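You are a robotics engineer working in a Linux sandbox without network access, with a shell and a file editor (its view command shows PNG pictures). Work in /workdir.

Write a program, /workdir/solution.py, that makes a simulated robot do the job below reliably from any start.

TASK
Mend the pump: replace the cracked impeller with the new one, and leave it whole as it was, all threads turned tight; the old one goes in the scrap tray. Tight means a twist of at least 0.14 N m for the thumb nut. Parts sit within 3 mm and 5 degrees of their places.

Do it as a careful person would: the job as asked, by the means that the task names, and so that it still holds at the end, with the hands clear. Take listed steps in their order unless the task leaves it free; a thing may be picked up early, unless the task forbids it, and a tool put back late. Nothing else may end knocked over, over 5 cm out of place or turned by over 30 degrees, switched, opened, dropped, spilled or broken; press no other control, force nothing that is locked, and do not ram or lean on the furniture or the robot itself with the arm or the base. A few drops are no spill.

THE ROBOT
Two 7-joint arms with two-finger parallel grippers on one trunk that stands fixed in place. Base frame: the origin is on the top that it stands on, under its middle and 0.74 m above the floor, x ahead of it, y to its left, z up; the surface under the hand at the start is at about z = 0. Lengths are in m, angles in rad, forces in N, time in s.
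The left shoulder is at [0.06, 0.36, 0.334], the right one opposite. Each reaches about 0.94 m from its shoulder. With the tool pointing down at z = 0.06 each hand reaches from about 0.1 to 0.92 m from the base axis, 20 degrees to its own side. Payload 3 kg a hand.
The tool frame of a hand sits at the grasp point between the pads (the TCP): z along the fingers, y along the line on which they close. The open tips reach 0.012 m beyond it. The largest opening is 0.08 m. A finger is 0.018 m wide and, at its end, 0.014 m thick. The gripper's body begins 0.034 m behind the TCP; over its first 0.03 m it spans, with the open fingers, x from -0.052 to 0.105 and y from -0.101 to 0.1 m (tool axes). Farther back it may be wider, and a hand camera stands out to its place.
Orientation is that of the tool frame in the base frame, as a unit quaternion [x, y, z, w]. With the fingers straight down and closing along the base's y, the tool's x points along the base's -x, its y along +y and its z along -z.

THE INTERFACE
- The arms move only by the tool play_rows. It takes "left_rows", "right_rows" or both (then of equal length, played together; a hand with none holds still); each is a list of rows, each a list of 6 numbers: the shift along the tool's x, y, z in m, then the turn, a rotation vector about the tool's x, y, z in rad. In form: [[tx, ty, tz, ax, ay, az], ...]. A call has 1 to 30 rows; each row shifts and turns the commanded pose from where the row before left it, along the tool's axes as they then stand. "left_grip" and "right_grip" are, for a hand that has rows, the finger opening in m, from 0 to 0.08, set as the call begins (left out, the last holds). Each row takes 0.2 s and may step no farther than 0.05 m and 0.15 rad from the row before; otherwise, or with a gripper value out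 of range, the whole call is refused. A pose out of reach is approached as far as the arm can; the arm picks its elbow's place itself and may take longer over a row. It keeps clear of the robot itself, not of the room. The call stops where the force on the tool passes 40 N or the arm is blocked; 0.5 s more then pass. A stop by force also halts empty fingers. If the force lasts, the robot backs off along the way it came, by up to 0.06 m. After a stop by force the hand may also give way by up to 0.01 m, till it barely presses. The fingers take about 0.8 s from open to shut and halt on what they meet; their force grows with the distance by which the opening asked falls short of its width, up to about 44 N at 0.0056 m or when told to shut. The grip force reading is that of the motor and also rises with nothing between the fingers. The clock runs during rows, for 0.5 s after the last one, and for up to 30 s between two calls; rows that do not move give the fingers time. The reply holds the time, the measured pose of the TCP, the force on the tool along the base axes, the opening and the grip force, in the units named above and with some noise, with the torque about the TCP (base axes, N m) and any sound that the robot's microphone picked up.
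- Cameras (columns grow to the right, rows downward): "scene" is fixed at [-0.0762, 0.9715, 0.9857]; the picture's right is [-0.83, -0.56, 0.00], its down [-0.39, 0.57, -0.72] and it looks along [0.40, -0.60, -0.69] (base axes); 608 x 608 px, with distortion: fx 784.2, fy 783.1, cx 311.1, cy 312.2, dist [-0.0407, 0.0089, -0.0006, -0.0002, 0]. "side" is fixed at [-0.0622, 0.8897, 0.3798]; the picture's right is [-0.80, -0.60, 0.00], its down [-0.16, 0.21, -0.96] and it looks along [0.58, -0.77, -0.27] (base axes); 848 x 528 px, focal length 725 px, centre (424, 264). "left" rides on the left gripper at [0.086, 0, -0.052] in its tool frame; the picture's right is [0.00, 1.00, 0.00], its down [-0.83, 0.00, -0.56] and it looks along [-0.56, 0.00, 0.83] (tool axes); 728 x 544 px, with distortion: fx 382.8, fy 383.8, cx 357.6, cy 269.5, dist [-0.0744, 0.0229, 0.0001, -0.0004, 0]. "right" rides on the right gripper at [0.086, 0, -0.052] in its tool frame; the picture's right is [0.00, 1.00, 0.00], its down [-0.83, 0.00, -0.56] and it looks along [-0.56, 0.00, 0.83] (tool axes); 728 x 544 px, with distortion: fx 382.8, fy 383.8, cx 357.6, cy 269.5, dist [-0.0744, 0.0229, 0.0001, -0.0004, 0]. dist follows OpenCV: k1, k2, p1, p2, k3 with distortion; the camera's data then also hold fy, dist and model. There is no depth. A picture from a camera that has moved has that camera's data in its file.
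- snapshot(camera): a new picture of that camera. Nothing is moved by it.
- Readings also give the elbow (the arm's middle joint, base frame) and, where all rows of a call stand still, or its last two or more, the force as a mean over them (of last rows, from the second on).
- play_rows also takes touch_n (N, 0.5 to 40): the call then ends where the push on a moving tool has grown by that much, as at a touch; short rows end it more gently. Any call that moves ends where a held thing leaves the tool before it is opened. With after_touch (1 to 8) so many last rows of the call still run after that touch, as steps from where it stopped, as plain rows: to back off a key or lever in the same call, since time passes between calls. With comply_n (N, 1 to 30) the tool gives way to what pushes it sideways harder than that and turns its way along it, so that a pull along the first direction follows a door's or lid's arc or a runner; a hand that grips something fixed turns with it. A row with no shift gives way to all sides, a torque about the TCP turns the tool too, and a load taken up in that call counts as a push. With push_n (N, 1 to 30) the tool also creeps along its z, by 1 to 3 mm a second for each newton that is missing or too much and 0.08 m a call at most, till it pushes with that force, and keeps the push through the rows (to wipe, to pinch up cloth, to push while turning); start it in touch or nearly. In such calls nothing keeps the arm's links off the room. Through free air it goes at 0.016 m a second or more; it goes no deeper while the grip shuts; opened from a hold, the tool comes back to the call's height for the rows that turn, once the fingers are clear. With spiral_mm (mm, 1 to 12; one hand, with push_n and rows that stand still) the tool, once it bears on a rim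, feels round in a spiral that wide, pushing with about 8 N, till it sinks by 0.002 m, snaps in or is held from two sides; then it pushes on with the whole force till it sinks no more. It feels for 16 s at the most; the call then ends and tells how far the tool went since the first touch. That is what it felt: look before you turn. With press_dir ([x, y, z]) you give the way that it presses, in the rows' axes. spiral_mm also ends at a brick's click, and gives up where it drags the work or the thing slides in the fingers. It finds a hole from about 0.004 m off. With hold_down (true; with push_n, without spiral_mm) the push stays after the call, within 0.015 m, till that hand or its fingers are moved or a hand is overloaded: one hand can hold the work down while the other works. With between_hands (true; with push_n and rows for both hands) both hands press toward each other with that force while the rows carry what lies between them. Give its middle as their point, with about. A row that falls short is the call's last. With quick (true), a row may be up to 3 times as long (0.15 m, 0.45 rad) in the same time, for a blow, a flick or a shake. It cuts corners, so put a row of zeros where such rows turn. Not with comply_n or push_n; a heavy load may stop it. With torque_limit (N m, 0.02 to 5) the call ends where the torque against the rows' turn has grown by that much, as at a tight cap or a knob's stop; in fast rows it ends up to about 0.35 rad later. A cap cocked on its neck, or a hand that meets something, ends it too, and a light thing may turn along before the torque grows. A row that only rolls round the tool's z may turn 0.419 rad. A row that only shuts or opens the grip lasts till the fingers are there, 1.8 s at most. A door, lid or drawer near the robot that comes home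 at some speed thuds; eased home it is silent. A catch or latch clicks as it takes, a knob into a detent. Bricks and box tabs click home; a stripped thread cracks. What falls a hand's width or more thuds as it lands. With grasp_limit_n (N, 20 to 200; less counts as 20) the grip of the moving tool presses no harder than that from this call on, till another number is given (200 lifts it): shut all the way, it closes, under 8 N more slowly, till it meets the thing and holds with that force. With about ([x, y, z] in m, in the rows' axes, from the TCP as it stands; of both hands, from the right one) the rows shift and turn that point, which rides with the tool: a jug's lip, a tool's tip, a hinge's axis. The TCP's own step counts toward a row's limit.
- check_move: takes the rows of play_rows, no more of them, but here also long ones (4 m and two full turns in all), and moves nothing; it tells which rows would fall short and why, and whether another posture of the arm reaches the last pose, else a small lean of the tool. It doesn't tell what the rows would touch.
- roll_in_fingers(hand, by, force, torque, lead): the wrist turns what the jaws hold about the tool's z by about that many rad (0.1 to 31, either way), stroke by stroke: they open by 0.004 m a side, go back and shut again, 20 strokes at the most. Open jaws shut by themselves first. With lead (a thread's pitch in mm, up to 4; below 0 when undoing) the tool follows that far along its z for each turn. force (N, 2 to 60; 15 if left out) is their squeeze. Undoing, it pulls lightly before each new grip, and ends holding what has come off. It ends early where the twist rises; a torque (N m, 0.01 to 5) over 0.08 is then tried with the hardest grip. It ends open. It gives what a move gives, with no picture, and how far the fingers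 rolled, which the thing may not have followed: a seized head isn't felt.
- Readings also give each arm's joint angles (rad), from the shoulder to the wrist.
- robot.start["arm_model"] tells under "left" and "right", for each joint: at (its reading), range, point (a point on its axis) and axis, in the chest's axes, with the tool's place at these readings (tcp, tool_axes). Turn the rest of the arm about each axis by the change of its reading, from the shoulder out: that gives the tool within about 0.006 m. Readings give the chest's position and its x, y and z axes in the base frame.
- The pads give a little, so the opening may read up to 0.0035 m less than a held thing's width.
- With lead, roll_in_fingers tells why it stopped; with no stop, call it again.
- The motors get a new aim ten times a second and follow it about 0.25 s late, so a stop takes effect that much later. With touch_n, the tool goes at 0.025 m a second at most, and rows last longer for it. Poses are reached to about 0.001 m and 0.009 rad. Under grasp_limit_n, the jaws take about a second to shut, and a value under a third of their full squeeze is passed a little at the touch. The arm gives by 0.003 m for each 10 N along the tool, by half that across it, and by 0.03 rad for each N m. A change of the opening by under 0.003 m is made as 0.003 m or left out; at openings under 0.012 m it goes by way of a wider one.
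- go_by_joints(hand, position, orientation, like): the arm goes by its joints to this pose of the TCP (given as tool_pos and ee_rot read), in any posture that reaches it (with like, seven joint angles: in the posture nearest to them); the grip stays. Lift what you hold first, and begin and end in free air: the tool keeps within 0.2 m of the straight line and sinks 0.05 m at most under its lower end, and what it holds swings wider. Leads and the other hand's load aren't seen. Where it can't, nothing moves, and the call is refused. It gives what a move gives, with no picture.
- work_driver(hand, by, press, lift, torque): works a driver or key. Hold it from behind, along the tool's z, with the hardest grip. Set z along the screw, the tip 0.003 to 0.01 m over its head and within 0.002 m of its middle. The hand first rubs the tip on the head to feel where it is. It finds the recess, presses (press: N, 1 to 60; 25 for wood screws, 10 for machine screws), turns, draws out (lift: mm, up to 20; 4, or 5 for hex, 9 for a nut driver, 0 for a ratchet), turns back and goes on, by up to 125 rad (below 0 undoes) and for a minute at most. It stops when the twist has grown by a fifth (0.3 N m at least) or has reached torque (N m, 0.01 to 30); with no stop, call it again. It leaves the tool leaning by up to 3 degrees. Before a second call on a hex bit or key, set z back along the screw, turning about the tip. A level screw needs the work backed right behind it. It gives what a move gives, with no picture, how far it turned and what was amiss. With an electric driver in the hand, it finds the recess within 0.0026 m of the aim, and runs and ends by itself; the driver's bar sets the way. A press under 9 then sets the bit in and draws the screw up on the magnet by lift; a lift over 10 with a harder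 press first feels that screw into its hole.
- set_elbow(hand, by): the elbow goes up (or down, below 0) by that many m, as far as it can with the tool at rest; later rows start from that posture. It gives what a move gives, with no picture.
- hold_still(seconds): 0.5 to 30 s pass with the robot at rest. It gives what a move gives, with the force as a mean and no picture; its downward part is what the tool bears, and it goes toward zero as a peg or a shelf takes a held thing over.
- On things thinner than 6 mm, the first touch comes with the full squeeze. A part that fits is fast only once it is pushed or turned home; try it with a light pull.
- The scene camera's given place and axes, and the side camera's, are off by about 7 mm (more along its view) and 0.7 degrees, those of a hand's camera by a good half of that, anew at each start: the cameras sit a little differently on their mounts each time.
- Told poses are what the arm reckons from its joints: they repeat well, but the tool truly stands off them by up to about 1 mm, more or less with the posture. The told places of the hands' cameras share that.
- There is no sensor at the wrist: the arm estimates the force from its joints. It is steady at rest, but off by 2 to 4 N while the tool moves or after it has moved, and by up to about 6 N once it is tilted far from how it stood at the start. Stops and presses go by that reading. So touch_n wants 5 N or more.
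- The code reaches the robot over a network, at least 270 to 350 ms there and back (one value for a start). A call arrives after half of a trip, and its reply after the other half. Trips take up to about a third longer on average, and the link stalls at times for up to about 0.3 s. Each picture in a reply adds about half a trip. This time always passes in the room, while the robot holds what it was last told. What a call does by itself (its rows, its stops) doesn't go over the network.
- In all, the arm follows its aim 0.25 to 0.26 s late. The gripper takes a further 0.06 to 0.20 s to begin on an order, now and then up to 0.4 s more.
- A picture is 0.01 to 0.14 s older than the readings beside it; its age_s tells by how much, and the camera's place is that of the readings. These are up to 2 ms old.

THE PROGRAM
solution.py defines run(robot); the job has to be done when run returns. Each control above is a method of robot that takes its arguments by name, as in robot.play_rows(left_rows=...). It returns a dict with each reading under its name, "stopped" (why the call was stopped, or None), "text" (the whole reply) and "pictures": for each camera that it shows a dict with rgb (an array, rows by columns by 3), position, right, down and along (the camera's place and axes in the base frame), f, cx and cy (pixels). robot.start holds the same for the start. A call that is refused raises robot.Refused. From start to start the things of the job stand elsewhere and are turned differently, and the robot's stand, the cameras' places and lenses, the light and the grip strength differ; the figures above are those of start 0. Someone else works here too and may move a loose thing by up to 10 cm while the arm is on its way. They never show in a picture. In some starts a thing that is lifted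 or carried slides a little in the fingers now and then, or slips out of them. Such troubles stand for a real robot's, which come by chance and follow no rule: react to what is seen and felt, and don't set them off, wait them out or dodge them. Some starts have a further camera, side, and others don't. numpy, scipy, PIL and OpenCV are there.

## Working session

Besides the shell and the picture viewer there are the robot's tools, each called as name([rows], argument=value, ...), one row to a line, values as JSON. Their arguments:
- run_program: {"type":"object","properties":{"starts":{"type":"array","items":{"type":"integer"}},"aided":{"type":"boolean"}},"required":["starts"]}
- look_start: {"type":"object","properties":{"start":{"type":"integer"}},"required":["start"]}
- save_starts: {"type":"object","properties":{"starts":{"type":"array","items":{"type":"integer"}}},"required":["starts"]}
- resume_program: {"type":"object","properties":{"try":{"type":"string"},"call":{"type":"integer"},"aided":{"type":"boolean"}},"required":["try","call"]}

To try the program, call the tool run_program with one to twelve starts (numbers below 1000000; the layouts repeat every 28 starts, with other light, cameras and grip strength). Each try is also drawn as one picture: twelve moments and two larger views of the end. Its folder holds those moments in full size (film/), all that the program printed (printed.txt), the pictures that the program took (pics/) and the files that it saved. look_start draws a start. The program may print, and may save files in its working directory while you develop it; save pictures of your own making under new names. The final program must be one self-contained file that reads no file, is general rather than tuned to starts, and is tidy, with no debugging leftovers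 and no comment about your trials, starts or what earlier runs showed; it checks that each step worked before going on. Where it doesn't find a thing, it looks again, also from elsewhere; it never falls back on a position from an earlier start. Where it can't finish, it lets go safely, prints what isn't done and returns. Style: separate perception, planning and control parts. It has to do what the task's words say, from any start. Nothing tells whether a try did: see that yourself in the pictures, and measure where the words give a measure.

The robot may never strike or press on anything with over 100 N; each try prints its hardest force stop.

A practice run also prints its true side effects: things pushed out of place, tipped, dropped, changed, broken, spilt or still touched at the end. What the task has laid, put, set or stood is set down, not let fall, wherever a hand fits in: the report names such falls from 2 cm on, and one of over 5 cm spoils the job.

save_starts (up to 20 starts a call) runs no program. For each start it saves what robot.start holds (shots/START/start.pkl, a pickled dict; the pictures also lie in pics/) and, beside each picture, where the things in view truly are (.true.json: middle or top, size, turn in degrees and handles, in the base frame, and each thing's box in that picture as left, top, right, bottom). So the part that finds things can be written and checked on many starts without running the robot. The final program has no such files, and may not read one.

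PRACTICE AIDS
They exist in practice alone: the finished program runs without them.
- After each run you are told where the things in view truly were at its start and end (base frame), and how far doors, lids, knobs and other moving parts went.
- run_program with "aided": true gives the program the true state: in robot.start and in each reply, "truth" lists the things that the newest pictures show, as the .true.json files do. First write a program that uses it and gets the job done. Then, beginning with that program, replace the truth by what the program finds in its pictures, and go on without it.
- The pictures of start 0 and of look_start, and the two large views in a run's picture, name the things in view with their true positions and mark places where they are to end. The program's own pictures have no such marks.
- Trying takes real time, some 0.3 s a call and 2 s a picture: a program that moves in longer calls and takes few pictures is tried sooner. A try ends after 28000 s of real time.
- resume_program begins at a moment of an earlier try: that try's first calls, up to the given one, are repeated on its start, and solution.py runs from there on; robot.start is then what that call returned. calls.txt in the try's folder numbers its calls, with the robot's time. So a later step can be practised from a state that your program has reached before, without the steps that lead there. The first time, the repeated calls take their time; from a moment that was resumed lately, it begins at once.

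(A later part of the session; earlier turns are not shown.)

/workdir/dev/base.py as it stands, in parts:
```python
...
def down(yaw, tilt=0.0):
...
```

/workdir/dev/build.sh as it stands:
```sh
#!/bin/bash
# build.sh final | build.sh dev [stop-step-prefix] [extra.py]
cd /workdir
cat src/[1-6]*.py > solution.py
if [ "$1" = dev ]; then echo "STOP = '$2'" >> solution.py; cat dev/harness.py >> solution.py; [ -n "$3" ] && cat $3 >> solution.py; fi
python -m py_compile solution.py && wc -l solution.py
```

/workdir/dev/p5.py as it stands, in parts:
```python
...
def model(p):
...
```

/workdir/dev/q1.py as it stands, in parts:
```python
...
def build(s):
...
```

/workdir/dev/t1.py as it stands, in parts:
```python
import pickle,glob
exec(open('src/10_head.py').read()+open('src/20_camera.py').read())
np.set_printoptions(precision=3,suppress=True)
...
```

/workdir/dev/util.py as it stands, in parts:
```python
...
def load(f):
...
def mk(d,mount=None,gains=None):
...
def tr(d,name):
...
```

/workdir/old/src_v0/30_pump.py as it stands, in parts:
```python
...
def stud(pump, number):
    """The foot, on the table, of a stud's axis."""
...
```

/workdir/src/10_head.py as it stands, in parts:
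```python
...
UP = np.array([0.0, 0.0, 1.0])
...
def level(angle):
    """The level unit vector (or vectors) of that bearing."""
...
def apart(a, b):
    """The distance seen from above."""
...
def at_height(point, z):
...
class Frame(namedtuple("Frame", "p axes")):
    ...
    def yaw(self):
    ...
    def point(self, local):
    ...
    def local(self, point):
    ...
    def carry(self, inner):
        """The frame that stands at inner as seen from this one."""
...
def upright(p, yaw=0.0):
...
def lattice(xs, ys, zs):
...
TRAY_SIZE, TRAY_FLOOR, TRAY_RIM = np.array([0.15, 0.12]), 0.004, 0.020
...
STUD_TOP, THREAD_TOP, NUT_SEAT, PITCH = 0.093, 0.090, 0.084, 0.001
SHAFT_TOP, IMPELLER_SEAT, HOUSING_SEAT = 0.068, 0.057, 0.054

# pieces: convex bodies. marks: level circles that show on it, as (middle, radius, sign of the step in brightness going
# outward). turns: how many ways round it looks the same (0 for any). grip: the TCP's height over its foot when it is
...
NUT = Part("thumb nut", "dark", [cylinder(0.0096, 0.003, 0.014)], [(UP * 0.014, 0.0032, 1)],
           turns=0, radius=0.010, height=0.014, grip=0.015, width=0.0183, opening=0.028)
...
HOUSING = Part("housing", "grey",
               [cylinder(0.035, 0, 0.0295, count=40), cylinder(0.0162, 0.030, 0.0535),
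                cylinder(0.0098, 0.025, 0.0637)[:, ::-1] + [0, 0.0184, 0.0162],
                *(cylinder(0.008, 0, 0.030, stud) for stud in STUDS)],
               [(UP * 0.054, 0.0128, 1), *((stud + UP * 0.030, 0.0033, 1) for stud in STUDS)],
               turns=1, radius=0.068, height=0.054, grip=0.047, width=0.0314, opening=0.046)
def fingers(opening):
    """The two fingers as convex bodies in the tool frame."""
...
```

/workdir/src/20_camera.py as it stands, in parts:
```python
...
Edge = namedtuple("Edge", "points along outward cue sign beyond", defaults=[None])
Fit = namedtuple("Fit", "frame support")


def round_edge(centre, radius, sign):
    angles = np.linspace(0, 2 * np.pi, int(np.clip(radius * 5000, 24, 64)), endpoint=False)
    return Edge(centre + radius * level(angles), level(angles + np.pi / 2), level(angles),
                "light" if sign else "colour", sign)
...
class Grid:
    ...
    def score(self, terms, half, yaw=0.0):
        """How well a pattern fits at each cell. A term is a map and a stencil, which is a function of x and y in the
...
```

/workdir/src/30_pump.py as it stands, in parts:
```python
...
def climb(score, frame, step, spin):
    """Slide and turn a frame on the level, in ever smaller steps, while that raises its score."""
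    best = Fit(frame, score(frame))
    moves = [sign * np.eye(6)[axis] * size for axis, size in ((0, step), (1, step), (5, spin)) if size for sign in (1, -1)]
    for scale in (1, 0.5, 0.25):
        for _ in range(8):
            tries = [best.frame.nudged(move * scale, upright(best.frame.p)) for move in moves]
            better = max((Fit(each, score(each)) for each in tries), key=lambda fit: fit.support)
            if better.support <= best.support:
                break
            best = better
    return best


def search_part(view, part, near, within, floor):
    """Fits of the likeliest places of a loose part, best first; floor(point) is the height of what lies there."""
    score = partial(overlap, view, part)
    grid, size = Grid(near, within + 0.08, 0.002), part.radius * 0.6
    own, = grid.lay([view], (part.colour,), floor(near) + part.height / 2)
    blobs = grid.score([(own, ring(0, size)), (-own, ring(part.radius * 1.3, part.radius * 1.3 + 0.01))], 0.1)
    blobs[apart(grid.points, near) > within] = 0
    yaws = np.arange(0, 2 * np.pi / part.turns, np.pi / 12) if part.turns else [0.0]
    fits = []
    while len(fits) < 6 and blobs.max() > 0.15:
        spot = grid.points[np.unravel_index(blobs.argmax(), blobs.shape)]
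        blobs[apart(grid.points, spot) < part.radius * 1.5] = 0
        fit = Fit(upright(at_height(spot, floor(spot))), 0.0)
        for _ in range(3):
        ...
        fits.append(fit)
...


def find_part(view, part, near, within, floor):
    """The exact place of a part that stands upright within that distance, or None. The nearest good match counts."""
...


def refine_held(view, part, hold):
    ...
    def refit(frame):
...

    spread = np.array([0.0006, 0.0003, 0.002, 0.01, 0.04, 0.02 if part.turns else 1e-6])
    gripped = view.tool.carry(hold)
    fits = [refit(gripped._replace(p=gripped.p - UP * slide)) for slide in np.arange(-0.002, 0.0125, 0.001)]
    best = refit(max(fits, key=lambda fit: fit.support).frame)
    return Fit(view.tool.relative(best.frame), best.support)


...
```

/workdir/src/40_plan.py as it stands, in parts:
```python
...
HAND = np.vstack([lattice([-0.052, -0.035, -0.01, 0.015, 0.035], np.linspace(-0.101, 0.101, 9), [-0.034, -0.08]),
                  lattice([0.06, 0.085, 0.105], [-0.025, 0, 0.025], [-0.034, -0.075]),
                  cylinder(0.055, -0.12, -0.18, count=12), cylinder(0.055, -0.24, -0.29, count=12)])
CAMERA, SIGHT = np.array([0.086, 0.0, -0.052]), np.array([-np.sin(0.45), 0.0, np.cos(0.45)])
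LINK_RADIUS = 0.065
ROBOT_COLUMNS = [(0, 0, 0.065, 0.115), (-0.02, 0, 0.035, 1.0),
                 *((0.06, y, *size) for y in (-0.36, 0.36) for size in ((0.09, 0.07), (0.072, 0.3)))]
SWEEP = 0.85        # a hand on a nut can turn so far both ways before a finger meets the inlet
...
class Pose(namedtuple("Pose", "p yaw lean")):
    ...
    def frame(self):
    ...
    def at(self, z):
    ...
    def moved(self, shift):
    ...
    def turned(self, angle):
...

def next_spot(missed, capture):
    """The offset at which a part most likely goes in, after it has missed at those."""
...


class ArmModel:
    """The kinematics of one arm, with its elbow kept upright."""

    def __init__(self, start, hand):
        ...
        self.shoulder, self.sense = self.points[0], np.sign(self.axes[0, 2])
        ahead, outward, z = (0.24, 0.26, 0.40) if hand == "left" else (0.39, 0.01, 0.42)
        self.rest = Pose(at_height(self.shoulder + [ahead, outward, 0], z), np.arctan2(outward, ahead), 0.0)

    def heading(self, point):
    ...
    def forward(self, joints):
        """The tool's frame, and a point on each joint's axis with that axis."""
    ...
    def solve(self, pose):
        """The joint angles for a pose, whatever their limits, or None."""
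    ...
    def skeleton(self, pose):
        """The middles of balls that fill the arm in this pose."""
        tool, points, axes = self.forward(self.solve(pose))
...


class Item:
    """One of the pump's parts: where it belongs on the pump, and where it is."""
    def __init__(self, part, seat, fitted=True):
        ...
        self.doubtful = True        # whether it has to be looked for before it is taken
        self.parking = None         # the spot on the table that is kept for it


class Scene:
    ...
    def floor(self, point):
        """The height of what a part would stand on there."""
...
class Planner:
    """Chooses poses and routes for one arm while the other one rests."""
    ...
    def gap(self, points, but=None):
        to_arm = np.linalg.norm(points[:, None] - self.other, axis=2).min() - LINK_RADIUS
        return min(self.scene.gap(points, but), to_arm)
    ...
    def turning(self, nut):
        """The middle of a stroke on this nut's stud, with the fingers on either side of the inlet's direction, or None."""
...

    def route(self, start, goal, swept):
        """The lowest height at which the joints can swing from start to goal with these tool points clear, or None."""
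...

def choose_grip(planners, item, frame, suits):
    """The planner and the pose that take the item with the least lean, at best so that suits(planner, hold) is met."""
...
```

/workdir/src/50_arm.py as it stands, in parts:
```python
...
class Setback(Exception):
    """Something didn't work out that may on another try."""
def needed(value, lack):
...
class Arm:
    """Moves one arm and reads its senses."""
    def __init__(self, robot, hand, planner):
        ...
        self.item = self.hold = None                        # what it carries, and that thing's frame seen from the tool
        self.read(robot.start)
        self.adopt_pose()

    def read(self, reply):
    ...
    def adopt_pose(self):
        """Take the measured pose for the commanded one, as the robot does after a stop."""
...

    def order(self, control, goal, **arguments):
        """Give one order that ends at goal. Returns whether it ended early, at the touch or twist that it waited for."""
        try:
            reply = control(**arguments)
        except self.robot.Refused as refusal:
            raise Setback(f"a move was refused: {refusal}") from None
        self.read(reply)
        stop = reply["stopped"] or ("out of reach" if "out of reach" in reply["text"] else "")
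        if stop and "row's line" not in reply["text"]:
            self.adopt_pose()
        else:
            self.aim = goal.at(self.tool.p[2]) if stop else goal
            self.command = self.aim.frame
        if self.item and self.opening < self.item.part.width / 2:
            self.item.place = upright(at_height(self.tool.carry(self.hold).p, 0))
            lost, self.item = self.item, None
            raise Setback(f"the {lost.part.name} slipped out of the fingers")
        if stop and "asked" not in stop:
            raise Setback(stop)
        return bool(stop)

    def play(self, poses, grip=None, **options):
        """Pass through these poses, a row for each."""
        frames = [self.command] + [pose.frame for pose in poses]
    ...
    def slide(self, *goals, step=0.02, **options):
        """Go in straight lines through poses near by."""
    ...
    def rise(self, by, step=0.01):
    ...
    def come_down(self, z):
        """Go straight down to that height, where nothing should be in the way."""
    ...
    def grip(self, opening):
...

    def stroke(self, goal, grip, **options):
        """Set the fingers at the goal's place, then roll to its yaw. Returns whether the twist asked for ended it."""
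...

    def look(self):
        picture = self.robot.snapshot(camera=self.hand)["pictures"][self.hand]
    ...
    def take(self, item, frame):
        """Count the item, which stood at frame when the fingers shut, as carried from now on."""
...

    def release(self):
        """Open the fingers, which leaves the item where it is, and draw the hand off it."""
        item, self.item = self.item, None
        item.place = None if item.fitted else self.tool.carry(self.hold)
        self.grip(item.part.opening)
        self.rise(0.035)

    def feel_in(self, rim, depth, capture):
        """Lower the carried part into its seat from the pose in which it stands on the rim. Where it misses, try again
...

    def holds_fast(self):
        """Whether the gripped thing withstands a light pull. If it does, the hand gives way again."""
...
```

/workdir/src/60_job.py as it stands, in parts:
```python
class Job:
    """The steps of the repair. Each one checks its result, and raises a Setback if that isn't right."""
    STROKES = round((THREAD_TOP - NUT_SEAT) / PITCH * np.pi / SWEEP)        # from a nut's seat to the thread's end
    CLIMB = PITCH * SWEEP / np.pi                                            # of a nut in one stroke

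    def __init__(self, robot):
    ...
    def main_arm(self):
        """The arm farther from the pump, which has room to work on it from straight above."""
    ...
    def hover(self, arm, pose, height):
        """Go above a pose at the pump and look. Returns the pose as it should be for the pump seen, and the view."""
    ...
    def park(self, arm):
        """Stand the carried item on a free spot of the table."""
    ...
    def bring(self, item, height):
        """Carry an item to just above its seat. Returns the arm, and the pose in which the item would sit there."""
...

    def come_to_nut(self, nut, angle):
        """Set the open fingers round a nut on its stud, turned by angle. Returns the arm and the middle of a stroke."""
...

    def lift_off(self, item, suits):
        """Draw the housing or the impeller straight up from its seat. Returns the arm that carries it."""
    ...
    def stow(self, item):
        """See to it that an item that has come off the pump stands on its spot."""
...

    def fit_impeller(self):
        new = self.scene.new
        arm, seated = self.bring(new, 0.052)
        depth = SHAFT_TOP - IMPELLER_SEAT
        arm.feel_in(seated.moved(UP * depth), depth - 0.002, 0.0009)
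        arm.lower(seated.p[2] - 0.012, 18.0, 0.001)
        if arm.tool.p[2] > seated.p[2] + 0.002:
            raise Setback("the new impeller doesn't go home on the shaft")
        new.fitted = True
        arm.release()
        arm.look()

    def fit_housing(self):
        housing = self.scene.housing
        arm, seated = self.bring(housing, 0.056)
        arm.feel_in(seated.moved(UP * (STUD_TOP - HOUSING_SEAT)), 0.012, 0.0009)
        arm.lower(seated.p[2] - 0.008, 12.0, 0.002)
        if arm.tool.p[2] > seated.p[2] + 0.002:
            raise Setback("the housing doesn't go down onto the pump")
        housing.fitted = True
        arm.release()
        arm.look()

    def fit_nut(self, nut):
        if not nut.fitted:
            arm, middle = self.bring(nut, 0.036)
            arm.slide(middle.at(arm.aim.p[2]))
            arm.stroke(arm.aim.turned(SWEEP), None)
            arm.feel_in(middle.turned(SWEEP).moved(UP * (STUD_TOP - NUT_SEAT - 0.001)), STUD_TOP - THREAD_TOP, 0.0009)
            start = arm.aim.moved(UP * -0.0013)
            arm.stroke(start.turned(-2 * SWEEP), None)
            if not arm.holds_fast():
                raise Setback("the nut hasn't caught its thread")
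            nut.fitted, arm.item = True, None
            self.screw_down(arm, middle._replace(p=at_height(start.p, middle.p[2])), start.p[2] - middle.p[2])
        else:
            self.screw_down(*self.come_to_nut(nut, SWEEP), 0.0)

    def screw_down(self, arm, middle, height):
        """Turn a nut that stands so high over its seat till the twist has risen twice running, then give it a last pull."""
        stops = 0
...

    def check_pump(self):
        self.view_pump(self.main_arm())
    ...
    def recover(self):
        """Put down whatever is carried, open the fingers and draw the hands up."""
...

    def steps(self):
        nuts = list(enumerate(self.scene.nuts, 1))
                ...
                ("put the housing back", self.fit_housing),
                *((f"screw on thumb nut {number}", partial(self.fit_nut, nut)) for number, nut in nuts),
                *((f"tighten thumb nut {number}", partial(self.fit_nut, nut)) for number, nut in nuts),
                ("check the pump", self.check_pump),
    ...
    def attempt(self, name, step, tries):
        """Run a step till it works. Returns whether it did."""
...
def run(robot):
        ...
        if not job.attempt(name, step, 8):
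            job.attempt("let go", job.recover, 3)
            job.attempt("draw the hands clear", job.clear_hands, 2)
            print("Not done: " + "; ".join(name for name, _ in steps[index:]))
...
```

View /workdir/pics/a.png

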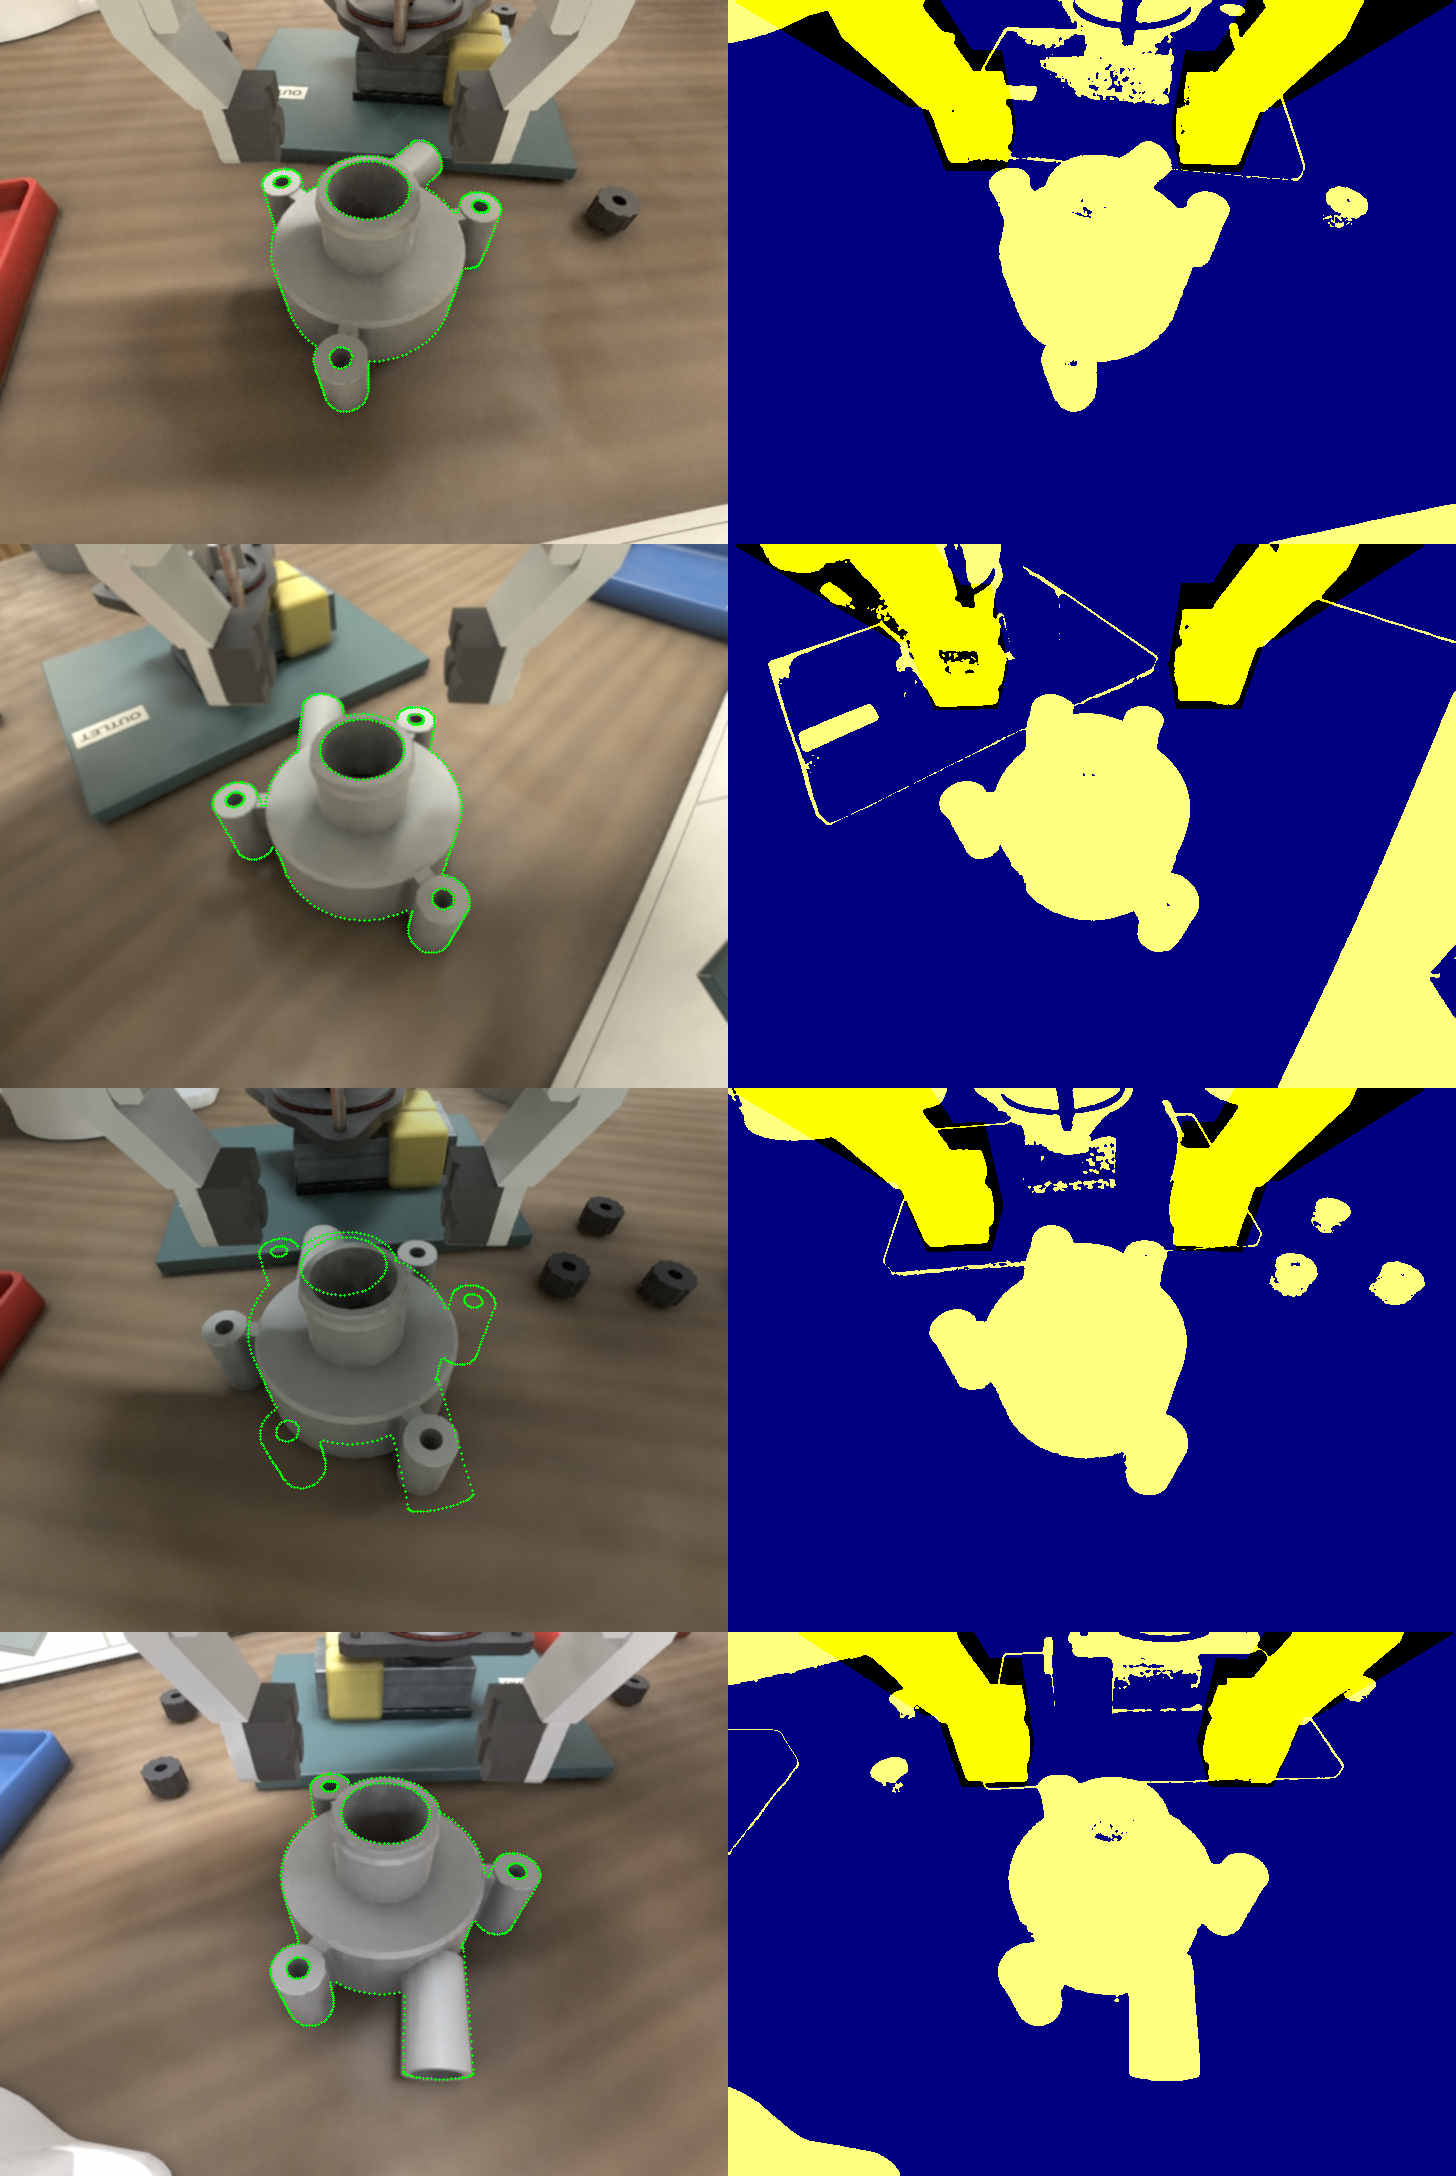

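```bash
cd /workdir; python - <<'E'
p='src/30_pump.py'; s=open(p).read()
old=s[s.index("    yaws = np.arange(0, 2 * np.pi / part.turns, np.pi / 12)"):s.index("def find_part(")]
new='''    yaws = np.arange(0, 2 * np.pi / part.turns, np.pi / 9) if part.turns else [0.0]
    fits = []
    while len(fits) < 6 and blobs.max() > 0.15:
        spot = grid.points[np.unravel_index(blobs.argmax(), blobs.shape)]
        blobs[apart(grid.points, spot) < part.radius * 1.5] = 0
        starts = [upright(at_height(spot, floor(spot)), yaw) for yaw in yaws]
        fits.append(best_of(climb(score, start, 0.003, 0.12 if part.turns else 0) for start in starts))
    return sorted(fits, key=lambda fit: -fit.support)


'''
s=s.replace(old,new)
s=s.replace("better = max((Fit(each, score(each)) for each in tries), key=lambda fit: fit.support)","better = best_of(Fit(each, score(each)) for each in tries)")
s=s.replace("best = refit(max(fits, key=lambda fit: fit.support).frame)","best = refit(best_of(fits).frame)")
open(p,'w').write(s)
p='src/20_camera.py'; s=open(p).read()
s=s.replace('''Fit = namedtuple("Fit", "frame support")
''','''Fit = namedtuple("Fit", "frame support")


def best_of(fits):
    return max(fits, key=lambda fit: fit.support)
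''')
open(p,'w').write(s)
E
python - <<'E'
exec(open('/workdir/dev/util.py').read())
for f in ['020_start9/v0228','020_start9/v0435','020_start17/v0227','020_start2/v0227']:
    d=load(f'/workdir/runs/{f}.pkl'); t=tr(d,'pump housing')
    v=mk(d); c=np.array(t[0][0]); yaw=np.radians(t[0][1]); near=at_height(c-0.0135*level(yaw+0.2),0)
    for w in (0.02,0.25):
        t0=time.time(); r=search_part(v,HOUSING,near,w,lambda p:0.0); t1=time.time()-t0
        print(f,t,[(round(np.degrees(x.frame.yaw)),round(x.support,2)) for x in r],'%.1fs'%t1,np.degrees(find_part(v,HOUSING,near,w,lambda p:0.).yaw))
E
```

```text
020_start9/v0228 [([0.38, -0.079, 0.027], 132.0, 0)] [(132, 0.96)] 0.7s 132.12232250910506
020_start9/v0228 [([0.38, -0.079, 0.027], 132.0, 0)] [(132, 0.96), (-161, 0.48)] 1.3s 132.12105622478285
020_start9/v0435 [([0.38, -0.079, 0.027], 132.0, 0)] [(132, 0.94)] 0.6s 132.239995745909
020_start9/v0435 [([0.38, -0.079, 0.027], 132.0, 0)] [(132, 0.94), (29, 0.63), (3, 0.3)] 1.8s 132.23999574594532
020_start17/v0227 [([0.306, -0.122, 0.027], -175.0, 0)] [(-175, 0.95)] 0.8s -175.13570719206592
020_start17/v0227 [([0.306, -0.122, 0.027], -175.0, 0)] [(-175, 0.95), (166, 0.41), (-123, 0.21)] 2.3s -175.13570719206564
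020_start2/v0227 [([0.101, 0.165, 0.027], 149.0, 0)] [(149, 0.93)] 0.8s 148.46200708520908
020_start2/v0227 [([0.101, 0.165, 0.027], 149.0, 0)] [(149, 0.93), (-49, 0.42), (-63, 0.35)] 2.3s 148.46200708521326
```

```bash
cd /workdir; python - <<'E'
def edit(p,pairs):
    s=open(p).read()
    for a,b in pairs:
        if isinstance(a,tuple):
            i=s.index(a[0]); j=s.index(a[1],i) if a[1] else len(s); s=s[:i]+b+s[j:]
        else:
            assert a in s,(p,a); s=s.replace(a,b)
    open(p,'w').write(s)
edit('src/30_pump.py',[("spread = np.array([0.0006, 0.0003, 0.002, 0.01, 0.04, 0.02 if part.turns else 1e-6])","spread = np.array([0.0002, 0.0001, 0.002, 0.002, 0.005, 0.02 if part.turns else 1e-6])")])
edit('src/40_plan.py',[
(("def next_spot(","class ArmModel"),""),
("LINK_RADIUS = 0.065\n","ARM_CLEARANCE = 0.11        # kept from the middle of the other arm's links\n"),
(".min() - LINK_RADIUS",".min() - ARM_CLEARANCE"),
("(0.39, 0.01, 0.42)","(0.39, 0.01, 0.55)"),
(('        """The middles of balls that fill','class Item'),'''        """Points along the middle of the arm's links, its hand and its camera in this pose."""
        tool, points, axes = self.forward(self.solve(pose))
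        bones = [(self.shoulder - 0.06 * axes[1], self.shoulder + 0.06 * axes[1]), (self.shoulder, points[3]),
                 (points[3], points[5]), (points[5], tool.p), tool.point([[0, -0.07, -0.06], [0, 0.07, -0.06]]),
                 tool.point([[0, 0, -0.06], CAMERA])]
        return np.vstack([np.linspace(a, b, 8) for a, b in bones])


'''),
("        self.parking = None         # the spot on the table that is kept for it\n","        self.parking = None         # the spot on the table that is kept for it\n        self.slack = 0              # of a nut on its stud: how many strokes it stands off its seat\n"),
(("    def route(self","def choose_grip"),'''    def swing_height(self, start, goal, swept):
        """The lowest height at which the joints can swing from start to goal with these tool points clear, or None."""
        best, widest = None, 0.0
        for height in np.arange(min(start.p[2], goal.p[2], 0.43), 0.44, 0.015):
            ends = [self.model.solve(pose.at(max(pose.p[2], height))) for pose in (start, goal)]
            if any(joints is None for joints in ends):
                break
            tools = [self.model.forward(joints)[0] for joints in np.linspace(*ends, 25)]
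            gap = min(min(self.gap(tool.point(swept)), tool.point(swept)[:, 2].min()) for tool in tools)
            if gap > widest + 0.002:
                best, widest = height, gap
            if widest > 0.015:
                break
        return best

    def route(self, start, goal, swept):
        """The legs from start to goal, each as its end and its height, or None. The arm draws in where it has to."""
        def drawn_in(pose):
            return pose._replace(p=at_height(self.model.shoulder + 0.38 * level(self.model.heading(pose.p)), 0.3))

        for stops in ([], [drawn_in(goal)], [drawn_in(start)], [drawn_in(start), drawn_in(goal)]):
            heights = [self.swing_height(a, b, swept) for a, b in zip([start, *stops], [*stops, goal])]
            if None not in heights:
                return list(zip([*stops, goal], heights))
        return None


'''),
])
edit('src/50_arm.py',[
(("    def order(self","    def play("),'''    def order(self, control, goal, **arguments):
        """Give one order that ends at goal. Returns whether it ended early, at the touch or twist that it waited for."""
        try:
            reply = control(**arguments)
        except self.robot.Refused as refusal:
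            raise Setback(f"a move was refused: {refusal}") from None
        self.read(reply)
        self.report, feeling = reply["text"], "spiral_mm" in arguments
        stop = reply["stopped"] or ("out of reach" if "out of reach" in self.report else "")
        if feeling or stop and "row's line" not in self.report:
            self.adopt_pose()
        else:
            self.aim = goal.at(self.tool.p[2]) if stop else goal
            self.command = self.aim.frame
        if self.item and self.opening < self.item.part.width / 2:
            self.item.place = upright(at_height(self.tool.carry(self.hold).p, 0))
            lost, self.item = self.item, None
            raise Setback(f"the {lost.part.name} slipped out of the fingers")
        if stop and "asked" not in stop and not feeling:
            raise Setback(stop)
        return bool(stop)

'''),
("        self.read(robot.start)\n","        self.report = \"\"                                    # the text of the last reply\n        self.read(robot.start)\n"),
(("    def stroke(self","    def look("),'''    def stroke(self, goal, grip, step=0.4, **options):
        """Set the fingers at the goal's place, then roll to its yaw. Returns whether the twist asked for ended it."""
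        start, count = goal._replace(yaw=self.aim.yaw), int(abs(goal.yaw - self.aim.yaw) / step) + 1
        yaws = np.linspace(start.yaw, goal.yaw, count + 1)
        return self.play([start] + [goal._replace(yaw=yaw) for yaw in yaws], grip, **options)

    def travel(self, goal):
        """Go to any pose: up as far as needed, across by the joints, and down."""
        load = [self.hold.point(piece) for piece in self.item.part.pieces] if self.item else []
        route = self.planner.route(self.aim, goal, np.vstack([HAND, *fingers(self.opening), *load]))
        for end, height in needed(route, "there is no free way for the hand"):
            if self.aim.p[2] < height - 0.001:
                self.slide(self.aim.at(height))
            above = end.at(max(end.p[2], height))
            self.order(self.robot.go_by_joints, above, hand=self.hand, position=above.p.tolist(),
                       orientation=Rotation.from_matrix(above.frame.axes).as_quat().tolist(),
                       like=self.planner.model.solve(above).tolist())
            if end.p[2] < height - 0.001:
                self.come_down(end.p[2])

'''),
(("    def feel_in(self","    def holds_fast("),'''    def feel_in(self, rim, depth):
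        """Lower the carried part from above the pose in which it would stand on a rim, till it has sunk in by depth.
        Where it bears on the rim, feel round for the way in."""
        for _ in range(3):
            self.slide(rim.at(self.aim.p[2]))
            if self.lower(rim.p[2] + 0.003):
                raise Setback(f"the {self.item.part.name} has shifted in the fingers")
            self.lower(rim.p[2] - depth - 0.003, step=0.002)
            if self.tool.p[2] > rim.p[2] - depth:
                self.play([self.aim] * 2, push_n=8, spiral_mm=3, press_dir=(-UP @ self.command.axes).tolist())
            if self.tool.p[2] < rim.p[2] - depth:
                return
            self.slide(self.aim.at(rim.p[2] + 0.006), step=0.002)
        raise Setback(f"the {self.item.part.name} doesn't go into its place")

'''),
])
edit('src/60_job.py',[
(("    def come_to_nut(self","    def lift_off("),'''    def come_to_nut(self, nut):
        """Set the fingers round a nut on its stud. Returns the arm, and the middle of a stroke on the seated nut."""
        arm = self.main_arm()
        arm.grip(NUT.opening)
        middle, _ = self.hover(arm, needed(arm.planner.turning(nut), "the hand has no room to turn a nut"), 0.135)
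        arm.slide(middle.at(arm.aim.p[2]))
        arm.come_down(middle.p[2] + self.lift(nut))
        arm.clasp(NUT)
        return arm, middle

    def lift(self, nut):
        """How high a nut on its stud stands over its seat."""
        return np.clip(nut.slack, 0, self.STROKES) * PITCH * SWEEP / np.pi

    def turn_nut(self, arm, nut, middle, way):
        """Give a nut one stroke: outward for a way of 1, inward for -1."""
        pose = middle.moved(UP * self.lift(nut))
        arm.stroke(pose.turned(-way * SWEEP), NUT.opening)
        arm.stroke(pose.turned(way * SWEEP), 0.0)
        if abs(arm.opening - NUT.width) > 0.003:
            raise Setback("the fingers have lost the nut")
        nut.slack += way

    def remove_nut(self, nut):
        if not nut.fitted:
            return self.stow(nut)
        arm, middle = self.come_to_nut(nut)
        for _ in range(self.STROKES + 12):
            self.turn_nut(arm, nut, middle, 1)
            if nut.slack > self.STROKES and not arm.holds_fast():
                arm.take(nut, upright(arm.tool.p - UP * NUT.grip))
                arm.rise(0.012)
                return self.park(arm)
        raise Setback("the nut doesn't come off")

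'''),
(("    def fit_impeller(self","    def check_pump("),'''    def fit_impeller(self):
        new = self.scene.new
        arm, seated = self.bring(new, 0.052)
        arm.feel_in(seated.moved(UP * (SHAFT_TOP - IMPELLER_SEAT)), 0.005)
        for force in (20.0, 30.0):
            arm.lower(seated.p[2] - 0.015, force, 0.001)
            if "snap" in arm.report:
                break
        if arm.tool.p[2] > seated.p[2] + 0.002:
            raise Setback("the new impeller doesn't go home on the shaft")
        new.fitted = True
        arm.release()
        arm.look()

    def fit_housing(self):
        housing = self.scene.housing
        arm, seated = self.bring(housing, 0.056)
        arm.feel_in(seated.moved(UP * (STUD_TOP - HOUSING_SEAT)), 0.006)
        arm.lower(seated.p[2] - 0.008, 12.0, 0.002)
        if arm.tool.p[2] > seated.p[2] + 0.002:
            raise Setback("the housing doesn't go down onto the pump")
        housing.fitted = True
        arm.release()
        arm.look()

    def start_nut(self, nut):
        """Set a loose nut on its stud and catch the thread. Returns the arm, and the middle of a stroke at the seat."""
        arm, middle = self.bring(nut, 0.036)
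        arm.slide(middle.at(arm.aim.p[2]))
        arm.stroke(arm.aim.turned(SWEEP), None)
        arm.feel_in(middle.turned(SWEEP).moved(UP * (STUD_TOP - NUT_SEAT)), 0.002)
        arm.stroke(arm.aim.moved(UP * -0.0013).turned(-2 * SWEEP), None)
        if not arm.holds_fast():
            raise Setback("the nut hasn't caught its thread")
        nut.fitted, nut.slack, arm.item = True, self.STROKES - 1, None
        return arm, middle._replace(p=at_height(arm.tool.p, middle.p[2]))

    def fit_nut(self, nut):
        """Run a nut down to its seat."""
        arm, middle = self.come_to_nut(nut) if nut.fitted else self.start_nut(nut)
        while nut.slack > 0:
            self.turn_nut(arm, nut, middle, -1)
        arm.let_go(NUT)

    def tighten_nut(self, nut):
        """Turn a nut till the fingers slip on it, and try that it withstands a twist well above the one asked for."""
        arm, middle = self.come_to_nut(nut)
        for _ in range(8):
            self.turn_nut(arm, nut, middle, -1)
            if nut.slack <= -2:
                arm.stroke(middle, NUT.opening)
                if arm.stroke(middle.turned(-0.4), 0.0, 0.02, torque_limit=2 * TIGHT):
                    return arm.let_go(NUT)
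        raise Setback("the nut doesn't draw tight")

'''),
("    CLIMB = PITCH * SWEEP / np.pi                                            # of a nut in one stroke\n",""),
('partial(self.fit_nut, nut)) for number, nut in nuts),\n                ("check','partial(self.tighten_nut, nut)) for number, nut in nuts),\n                ("check'),
("    def steps(self):",'''    def let_go(self):
        """Lower whatever is still carried onto what lies under it, and leave it there."""
        for arm in self.arms:
            if arm.item:
                arm.lower(0.0, step=0.01)
                arm.release()

    def steps(self):'''),
('            job.attempt("let go", job.recover, 3)\n','            job.attempt("put the parts down", job.recover, 3)\n            job.attempt("let go", job.let_go, 1)\n'),
])
edit('src/50_arm.py',[
('''        self.grip(item.part.opening)
        self.rise(0.035)
''','''        self.let_go(item.part)
'''),
('''    def release(self):
        """Open the fingers, which leaves the item where it is, and draw the hand off it."""
''','''    def let_go(self, part):
        """Open the fingers and draw the hand off the part."""
        self.grip(part.opening)
        self.rise(0.035)

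    def release(self):
        """Leave the carried item where it is."""
''')])
edit('src/10_head.py',[("SHAFT_TOP, IMPELLER_SEAT, HOUSING_SEAT = 0.068, 0.057, 0.054\n","SHAFT_TOP, IMPELLER_SEAT, HOUSING_SEAT = 0.068, 0.057, 0.054\nTIGHT = 0.14                                        # N m\n")])
E
cat > dev/f1.py <<'E'
# kinematic dry run of the whole job
exec(open('/workdir/dev/q1.py').read().split("if __name__")[0])
import types,traceback
def dry(s,seed=0,verbose=False):
    sc0,_=build(s); st=load(f'/workdir/shots/{s}/start.pkl'); rng=np.random.default_rng(seed*100+s)
    robot=types.SimpleNamespace(start=st,Refused=KeyError,play_rows='rows',go_by_joints='joints')
    job=Job(robot); sc=job.scene; ev=[]
    def order(self,control,goal,**a):
        q=self.planner.model.solve(goal)
        if q is None or (q<self.planner.model.limits[:,0]).any() or (q>self.planner.model.limits[:,1]).any(): ev.append('!LIMIT %s %s'%(self.hand[0],goal.p))
        self.aim=goal; self.tool=self.command=goal.frame; self.report='snap'
        g=a.get(self.hand+'_grip')
        if g is not None: self.opening=g or NUT.width
        return 'torque_limit' in a
    def clasp(self,part): self.opening=part.width; ev.append('%s%s%s'%(part.name[0],self.hand[0].upper(),'%.2f'%self.aim.lean if abs(self.aim.lean)>.01 else '')) if part is not NUT else 0
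    def lower(self,z,force=6.,step=0):
        caller=traceback.extract_stack()[-2].name
        if caller=='set_down': self.slide(self.aim.at(z+.006)); return True
        if caller in('fit_impeller','fit_housing'): self.slide(self.aim.at(z+(.015 if caller=='fit_impeller' else .008))); return True
        self.slide(self.aim.at(z)); return False
    Arm.order,Arm.clasp,Arm.lower=order,clasp,lower
    Arm.look=lambda self:types.SimpleNamespace(hide=lambda *a:0,camera=self.tool)
    Arm.holds_fast=lambda self:self.item is not None
    G=globals()
    G['search_pump']=lambda *a:sc.pump or sc0.pump
    G['search_leaflet']=lambda *a:sc0.leaflet
    G['search_tray']=lambda v,c,*a:sc.trays.get(c) or sc0.trays[c]
    G['search_cloth']=lambda *a:sc0.cloth
    G['bare_table']=lambda *a:sc0.table
    G['calibrate']=lambda v,p,d:(Fit(p,1),np.zeros(6))
    G['refine_pump']=lambda v,p,c:p
    G['refine_held']=lambda v,p,h:Fit(h,1)
    G['shows_ground']=lambda *a:True
    def find_part(v,part,near,within,floor):
        it=min((i for i in sc.items if i.part is part),key=lambda i:apart(i.place.p,near) if i.place else 9)
        if it.fitted: return sc.pump.carry(it.seat)
        if it is sc.new and not it.__dict__.get('seen'): it.seen=True; return sc0.new.place
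        return upright(at_height(near,floor(near)),it.place.yaw)
    G['find_part']=find_part
    if seed:
        for _ in range(200):
            d=rng.uniform(.04,.1)*level(rng.uniform(0,7)); c=rng.choice(['blue','red']); t=sc0.trays[c]; t=t._replace(p=t.p+d)
            P=t.point(lattice([-.5,0,.5],[-.5,0,.5],[0])*[*TRAY_SIZE,0])
            l=sc0.leaflet.local(P)
            if apart(P,sc0.pump.p).min()>.1 and not((l[:,0]>-.01)&(np.abs(l[:,1])<.22)).any() and min(apart(P,[.06,y]).min() for y in(.36,-.36))>.11 and np.abs(P[:,1]).max()<.5:
                sc0.trays[c]=t
                if c=='blue': sc0.new.place=sc0.new.place._replace(p=sc0.new.place.p+d)
                ev.append('%s>%s'%(c,t.p[:2].round(2))); break
    _route=Planner.route
    def route(self,*a):
        r=_route(self,*a)
        if r and len(r)>1: ev.append('via%d'%len(r))
        return r
    Planner.route=route
    t0=time.time()
    try:
      for name,step in job.steps():
        for k in range(4):
            try:
                if k: job.recover()
                step(); break
            except Setback as e: ev.append('[%s: %s]'%(name,e))
        else: ev.append('FAILED'); break
    finally: Planner.route=_route
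    return '%2d/%d %s %.0fs'%(s,seed,' '.join(ev),time.time()-t0)
if __name__=='__main__':
    from multiprocessing import Pool
    seeds=eval(sys.argv[1]); L=[int(a) for a in sys.argv[2:]] or range(28)
    with Pool() as p:
        for o in p.starmap(dry,[(s,k) for k in seeds for s in L],1): print(o[:400])
E
nproc; time OMP_NUM_THREADS=1 OPENBLAS_NUM_THREADS=1 python dev/f1.py [0]
```

```text
2
 0/0 hR cR nL0.15 hL 28s
 1/0 hL cR nL hL 12s
 2/0 hR cR [fit the new impeller: there is no free way for the hand] [fit the new impeller: there is no free way for the hand] [fit the new impeller: there is no free way for the hand] [fit the new impeller: there is no free way for the hand] FAILED 55s
 3/0 hR cL nL hR 15s
 4/0 hR cL [fit the new impeller: there is no free way for the hand] [fit the new impeller: there is no free way for the hand] [fit the new impeller: there is no free way for the hand] [fit the new impeller: there is no free way for the hand] FAILED 39s
 5/0 hL cL via2 via2 nR hL 21s
 6/0 hL cL via2 nL hR 12s
 7/0 hL cR nL hR 15s
 8/0 hR cR nL0.15 hR 20s
 9/0 hL cR nL hR 19s
10/0 hL cL nR hR 13s
11/0 hR cR [fit the new impeller: there is no free way for the hand] [fit the new impeller: there is no free way for the hand] [fit the new impeller: there is no free way for the hand] [fit the new impeller: there is no free way for the hand] FAILED 34s
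12/0 hR cL via2 nR hL 29s
13/0 hL cR nL hL 11s
14/0 hR cR [fit the new impeller: there is no free way for the hand] [fit the new impeller: there is no free way for the hand] [fit the new impeller: there is no free way for the hand] [fit the new impeller: there is no free way for the hand] FAILED 36s
15/0 hR cL nR hL 21s
16/0 hL cL nL hL 12s
17/0 [take off thumb nut 3: the hand has no room to turn a nut] [take off thumb nut 3: the hand has no room to turn a nut] [take off thumb nut 3: the hand has no room to turn a nut] [take off thumb nut 3: the hand has no room to turn a nut] FAILED 8s
18/0 hL cL0.15 [fit the new impeller: there is no free way for the hand] [fit the new impeller: there is no free way for the hand] [fit the new impeller: there is no free way for the hand] [fit the new impeller: there is no free way for the hand] FAILED 19s
19/0 hL cR nL hL 11s
20/0 hR cR nL hR 16s
21/0 hR cR nL hL 15s
22/0 hR cR nR hL 16s
23/0 hR cL via2 nR hR 13s
24/0 hL cL via2 [fit the new impeller: there is no free way for the hand] [fit the new impeller: there is no free way for the hand] [fit the new impeller: there is no free way for the hand] [fit the new impeller: there is no free way for the hand] FAILED 18s
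25/0 hL cL nL hR 18s
26/0 hR cL0.15 via2 nR via2 hR 22s
27/0 hR cL via2 nR hL 16s
real	4m45.452s
user	8m45.842s
sys	0m36.121s
```

```bash
cd /workdir; sed -i 's/^ARM_CLEARANCE = 0.11 /ARM_CLEARANCE = 0.075/' src/40_plan.py; cat > /tmp/d.py <<'E'
exec(open('/workdir/dev/f1.py').read().split("if __name__")[0])
_r=Planner.route; seen=[]
def route(self,start,goal,swept):
    r=_r(self,start,goal,swept)
    if r is None:
        print('NONE',start,goal)
        di=lambda pose:pose._replace(p=at_height(self.model.shoulder + 0.38 * level(self.model.heading(pose.p)), 0.3))
        for a,b in ((start,di(goal)),(di(goal),goal)):
          for h in (0.1,.2,.3,.4):
            ends=[self.model.solve(p.at(max(p.p[2],h))) for p in (a,b)]
            if any(e is None for e in ends): print(h,'ik'); continue
            T=[self.model.forward(j)[0] for j in np.linspace(*ends,13)]
            print(h,'scene',np.round([self.scene.gap(t.point(swept))*100 for t in T]).astype(int),'arm',np.round([(np.linalg.norm(t.point(swept)[:,None]-self.other,axis=2).min()-ARM_CLEARANCE)*100 for t in T]).astype(int))
        raise SystemExit
    return r
Planner.route=route
try: print(dry(int(sys.argv[1])))
except SystemExit: pass
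E
(python /tmp/d.py 2; python /tmp/d.py 18) & (python /tmp/d.py 24 > /tmp/o24; python /tmp/d.py 17 >> /tmp/o24); wait; cat /tmp/o24
```

```text
Traceback (most recent call last):
Traceback (most recent call last):
  File "/tmp/d.py", line 1, in <module>
    exec(open('/workdir/dev/f1.py').read().split("if __name__")[0])
    ~~~~^^^^^^^^^^^^^^^^^^^^^^^^^^^^^^^^^^^^^^^^^^^^^^^^^^^^^^^^^^^
  File "<string>", line 2
    exec(open('/workdir/dev/q1.py').read().split("
                                                 ^
SyntaxError: unterminated string literal (detected at line 2)
  File "/tmp/d.py", line 1, in <module>
    exec(open('/workdir/dev/f1.py').read().split("if __name__")[0])
    ~~~~^^^^^^^^^^^^^^^^^^^^^^^^^^^^^^^^^^^^^^^^^^^^^^^^^^^^^^^^^^^
  File "<string>", line 2
    exec(open('/workdir/dev/q1.py').read().split("
                                                 ^
SyntaxError: unterminated string literal (detected at line 2)
Traceback (most recent call last):
  File "/tmp/d.py", line 1, in <module>
    exec(open('/workdir/dev/f1.py').read().split("if __name__")[0])
    ~~~~^^^^^^^^^^^^^^^^^^^^^^^^^^^^^^^^^^^^^^^^^^^^^^^^^^^^^^^^^^^
  File "<string>", line 2
    exec(open('/workdir/dev/q1.py').read().split("
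                                                 ^
SyntaxError: unterminated string literal (detected at line 2)
Traceback (most recent call last):
  File "/tmp/d.py", line 1, in <module>
    exec(open('/workdir/dev/f1.py').read().split("if __name__")[0])
    ~~~~^^^^^^^^^^^^^^^^^^^^^^^^^^^^^^^^^^^^^^^^^^^^^^^^^^^^^^^^^^^
  File "<string>", line 2
    exec(open('/workdir/dev/q1.py').read().split("
                                                 ^
SyntaxError: unterminated string literal (detected at line 2)
```

```bash
cd /workdir; sed -i '1s/.*/exec(open("\/workdir\/dev\/f1.py").read().rsplit("if __name__",1)[0])/' /tmp/d.py; export OMP_NUM_THREADS=1 OPENBLAS_NUM_THREADS=1
(python /tmp/d.py 2; python /tmp/d.py 18) & (python /tmp/d.py 24 > /tmp/o24; python /tmp/d.py 17 >> /tmp/o24); wait; cat /tmp/o24
```

```text
 2/0 hR cR via2 nR0.15 hR 31s
18/0 hL cL via2 nL0.15 hL 15s
24/0 hL cL via2 via2 nR0.15 hL 16s
17/0 hL cL via2 nL0.25 hL 19s
```

```bash
cd /workdir; export OMP_NUM_THREADS=1 OPENBLAS_NUM_THREADS=1; dev/build.sh dev ""; (nohup nice python dev/f1.py [0,1,2] > /tmp/f1.out 2>&1 &)
```

```text
1445 solution.py
```

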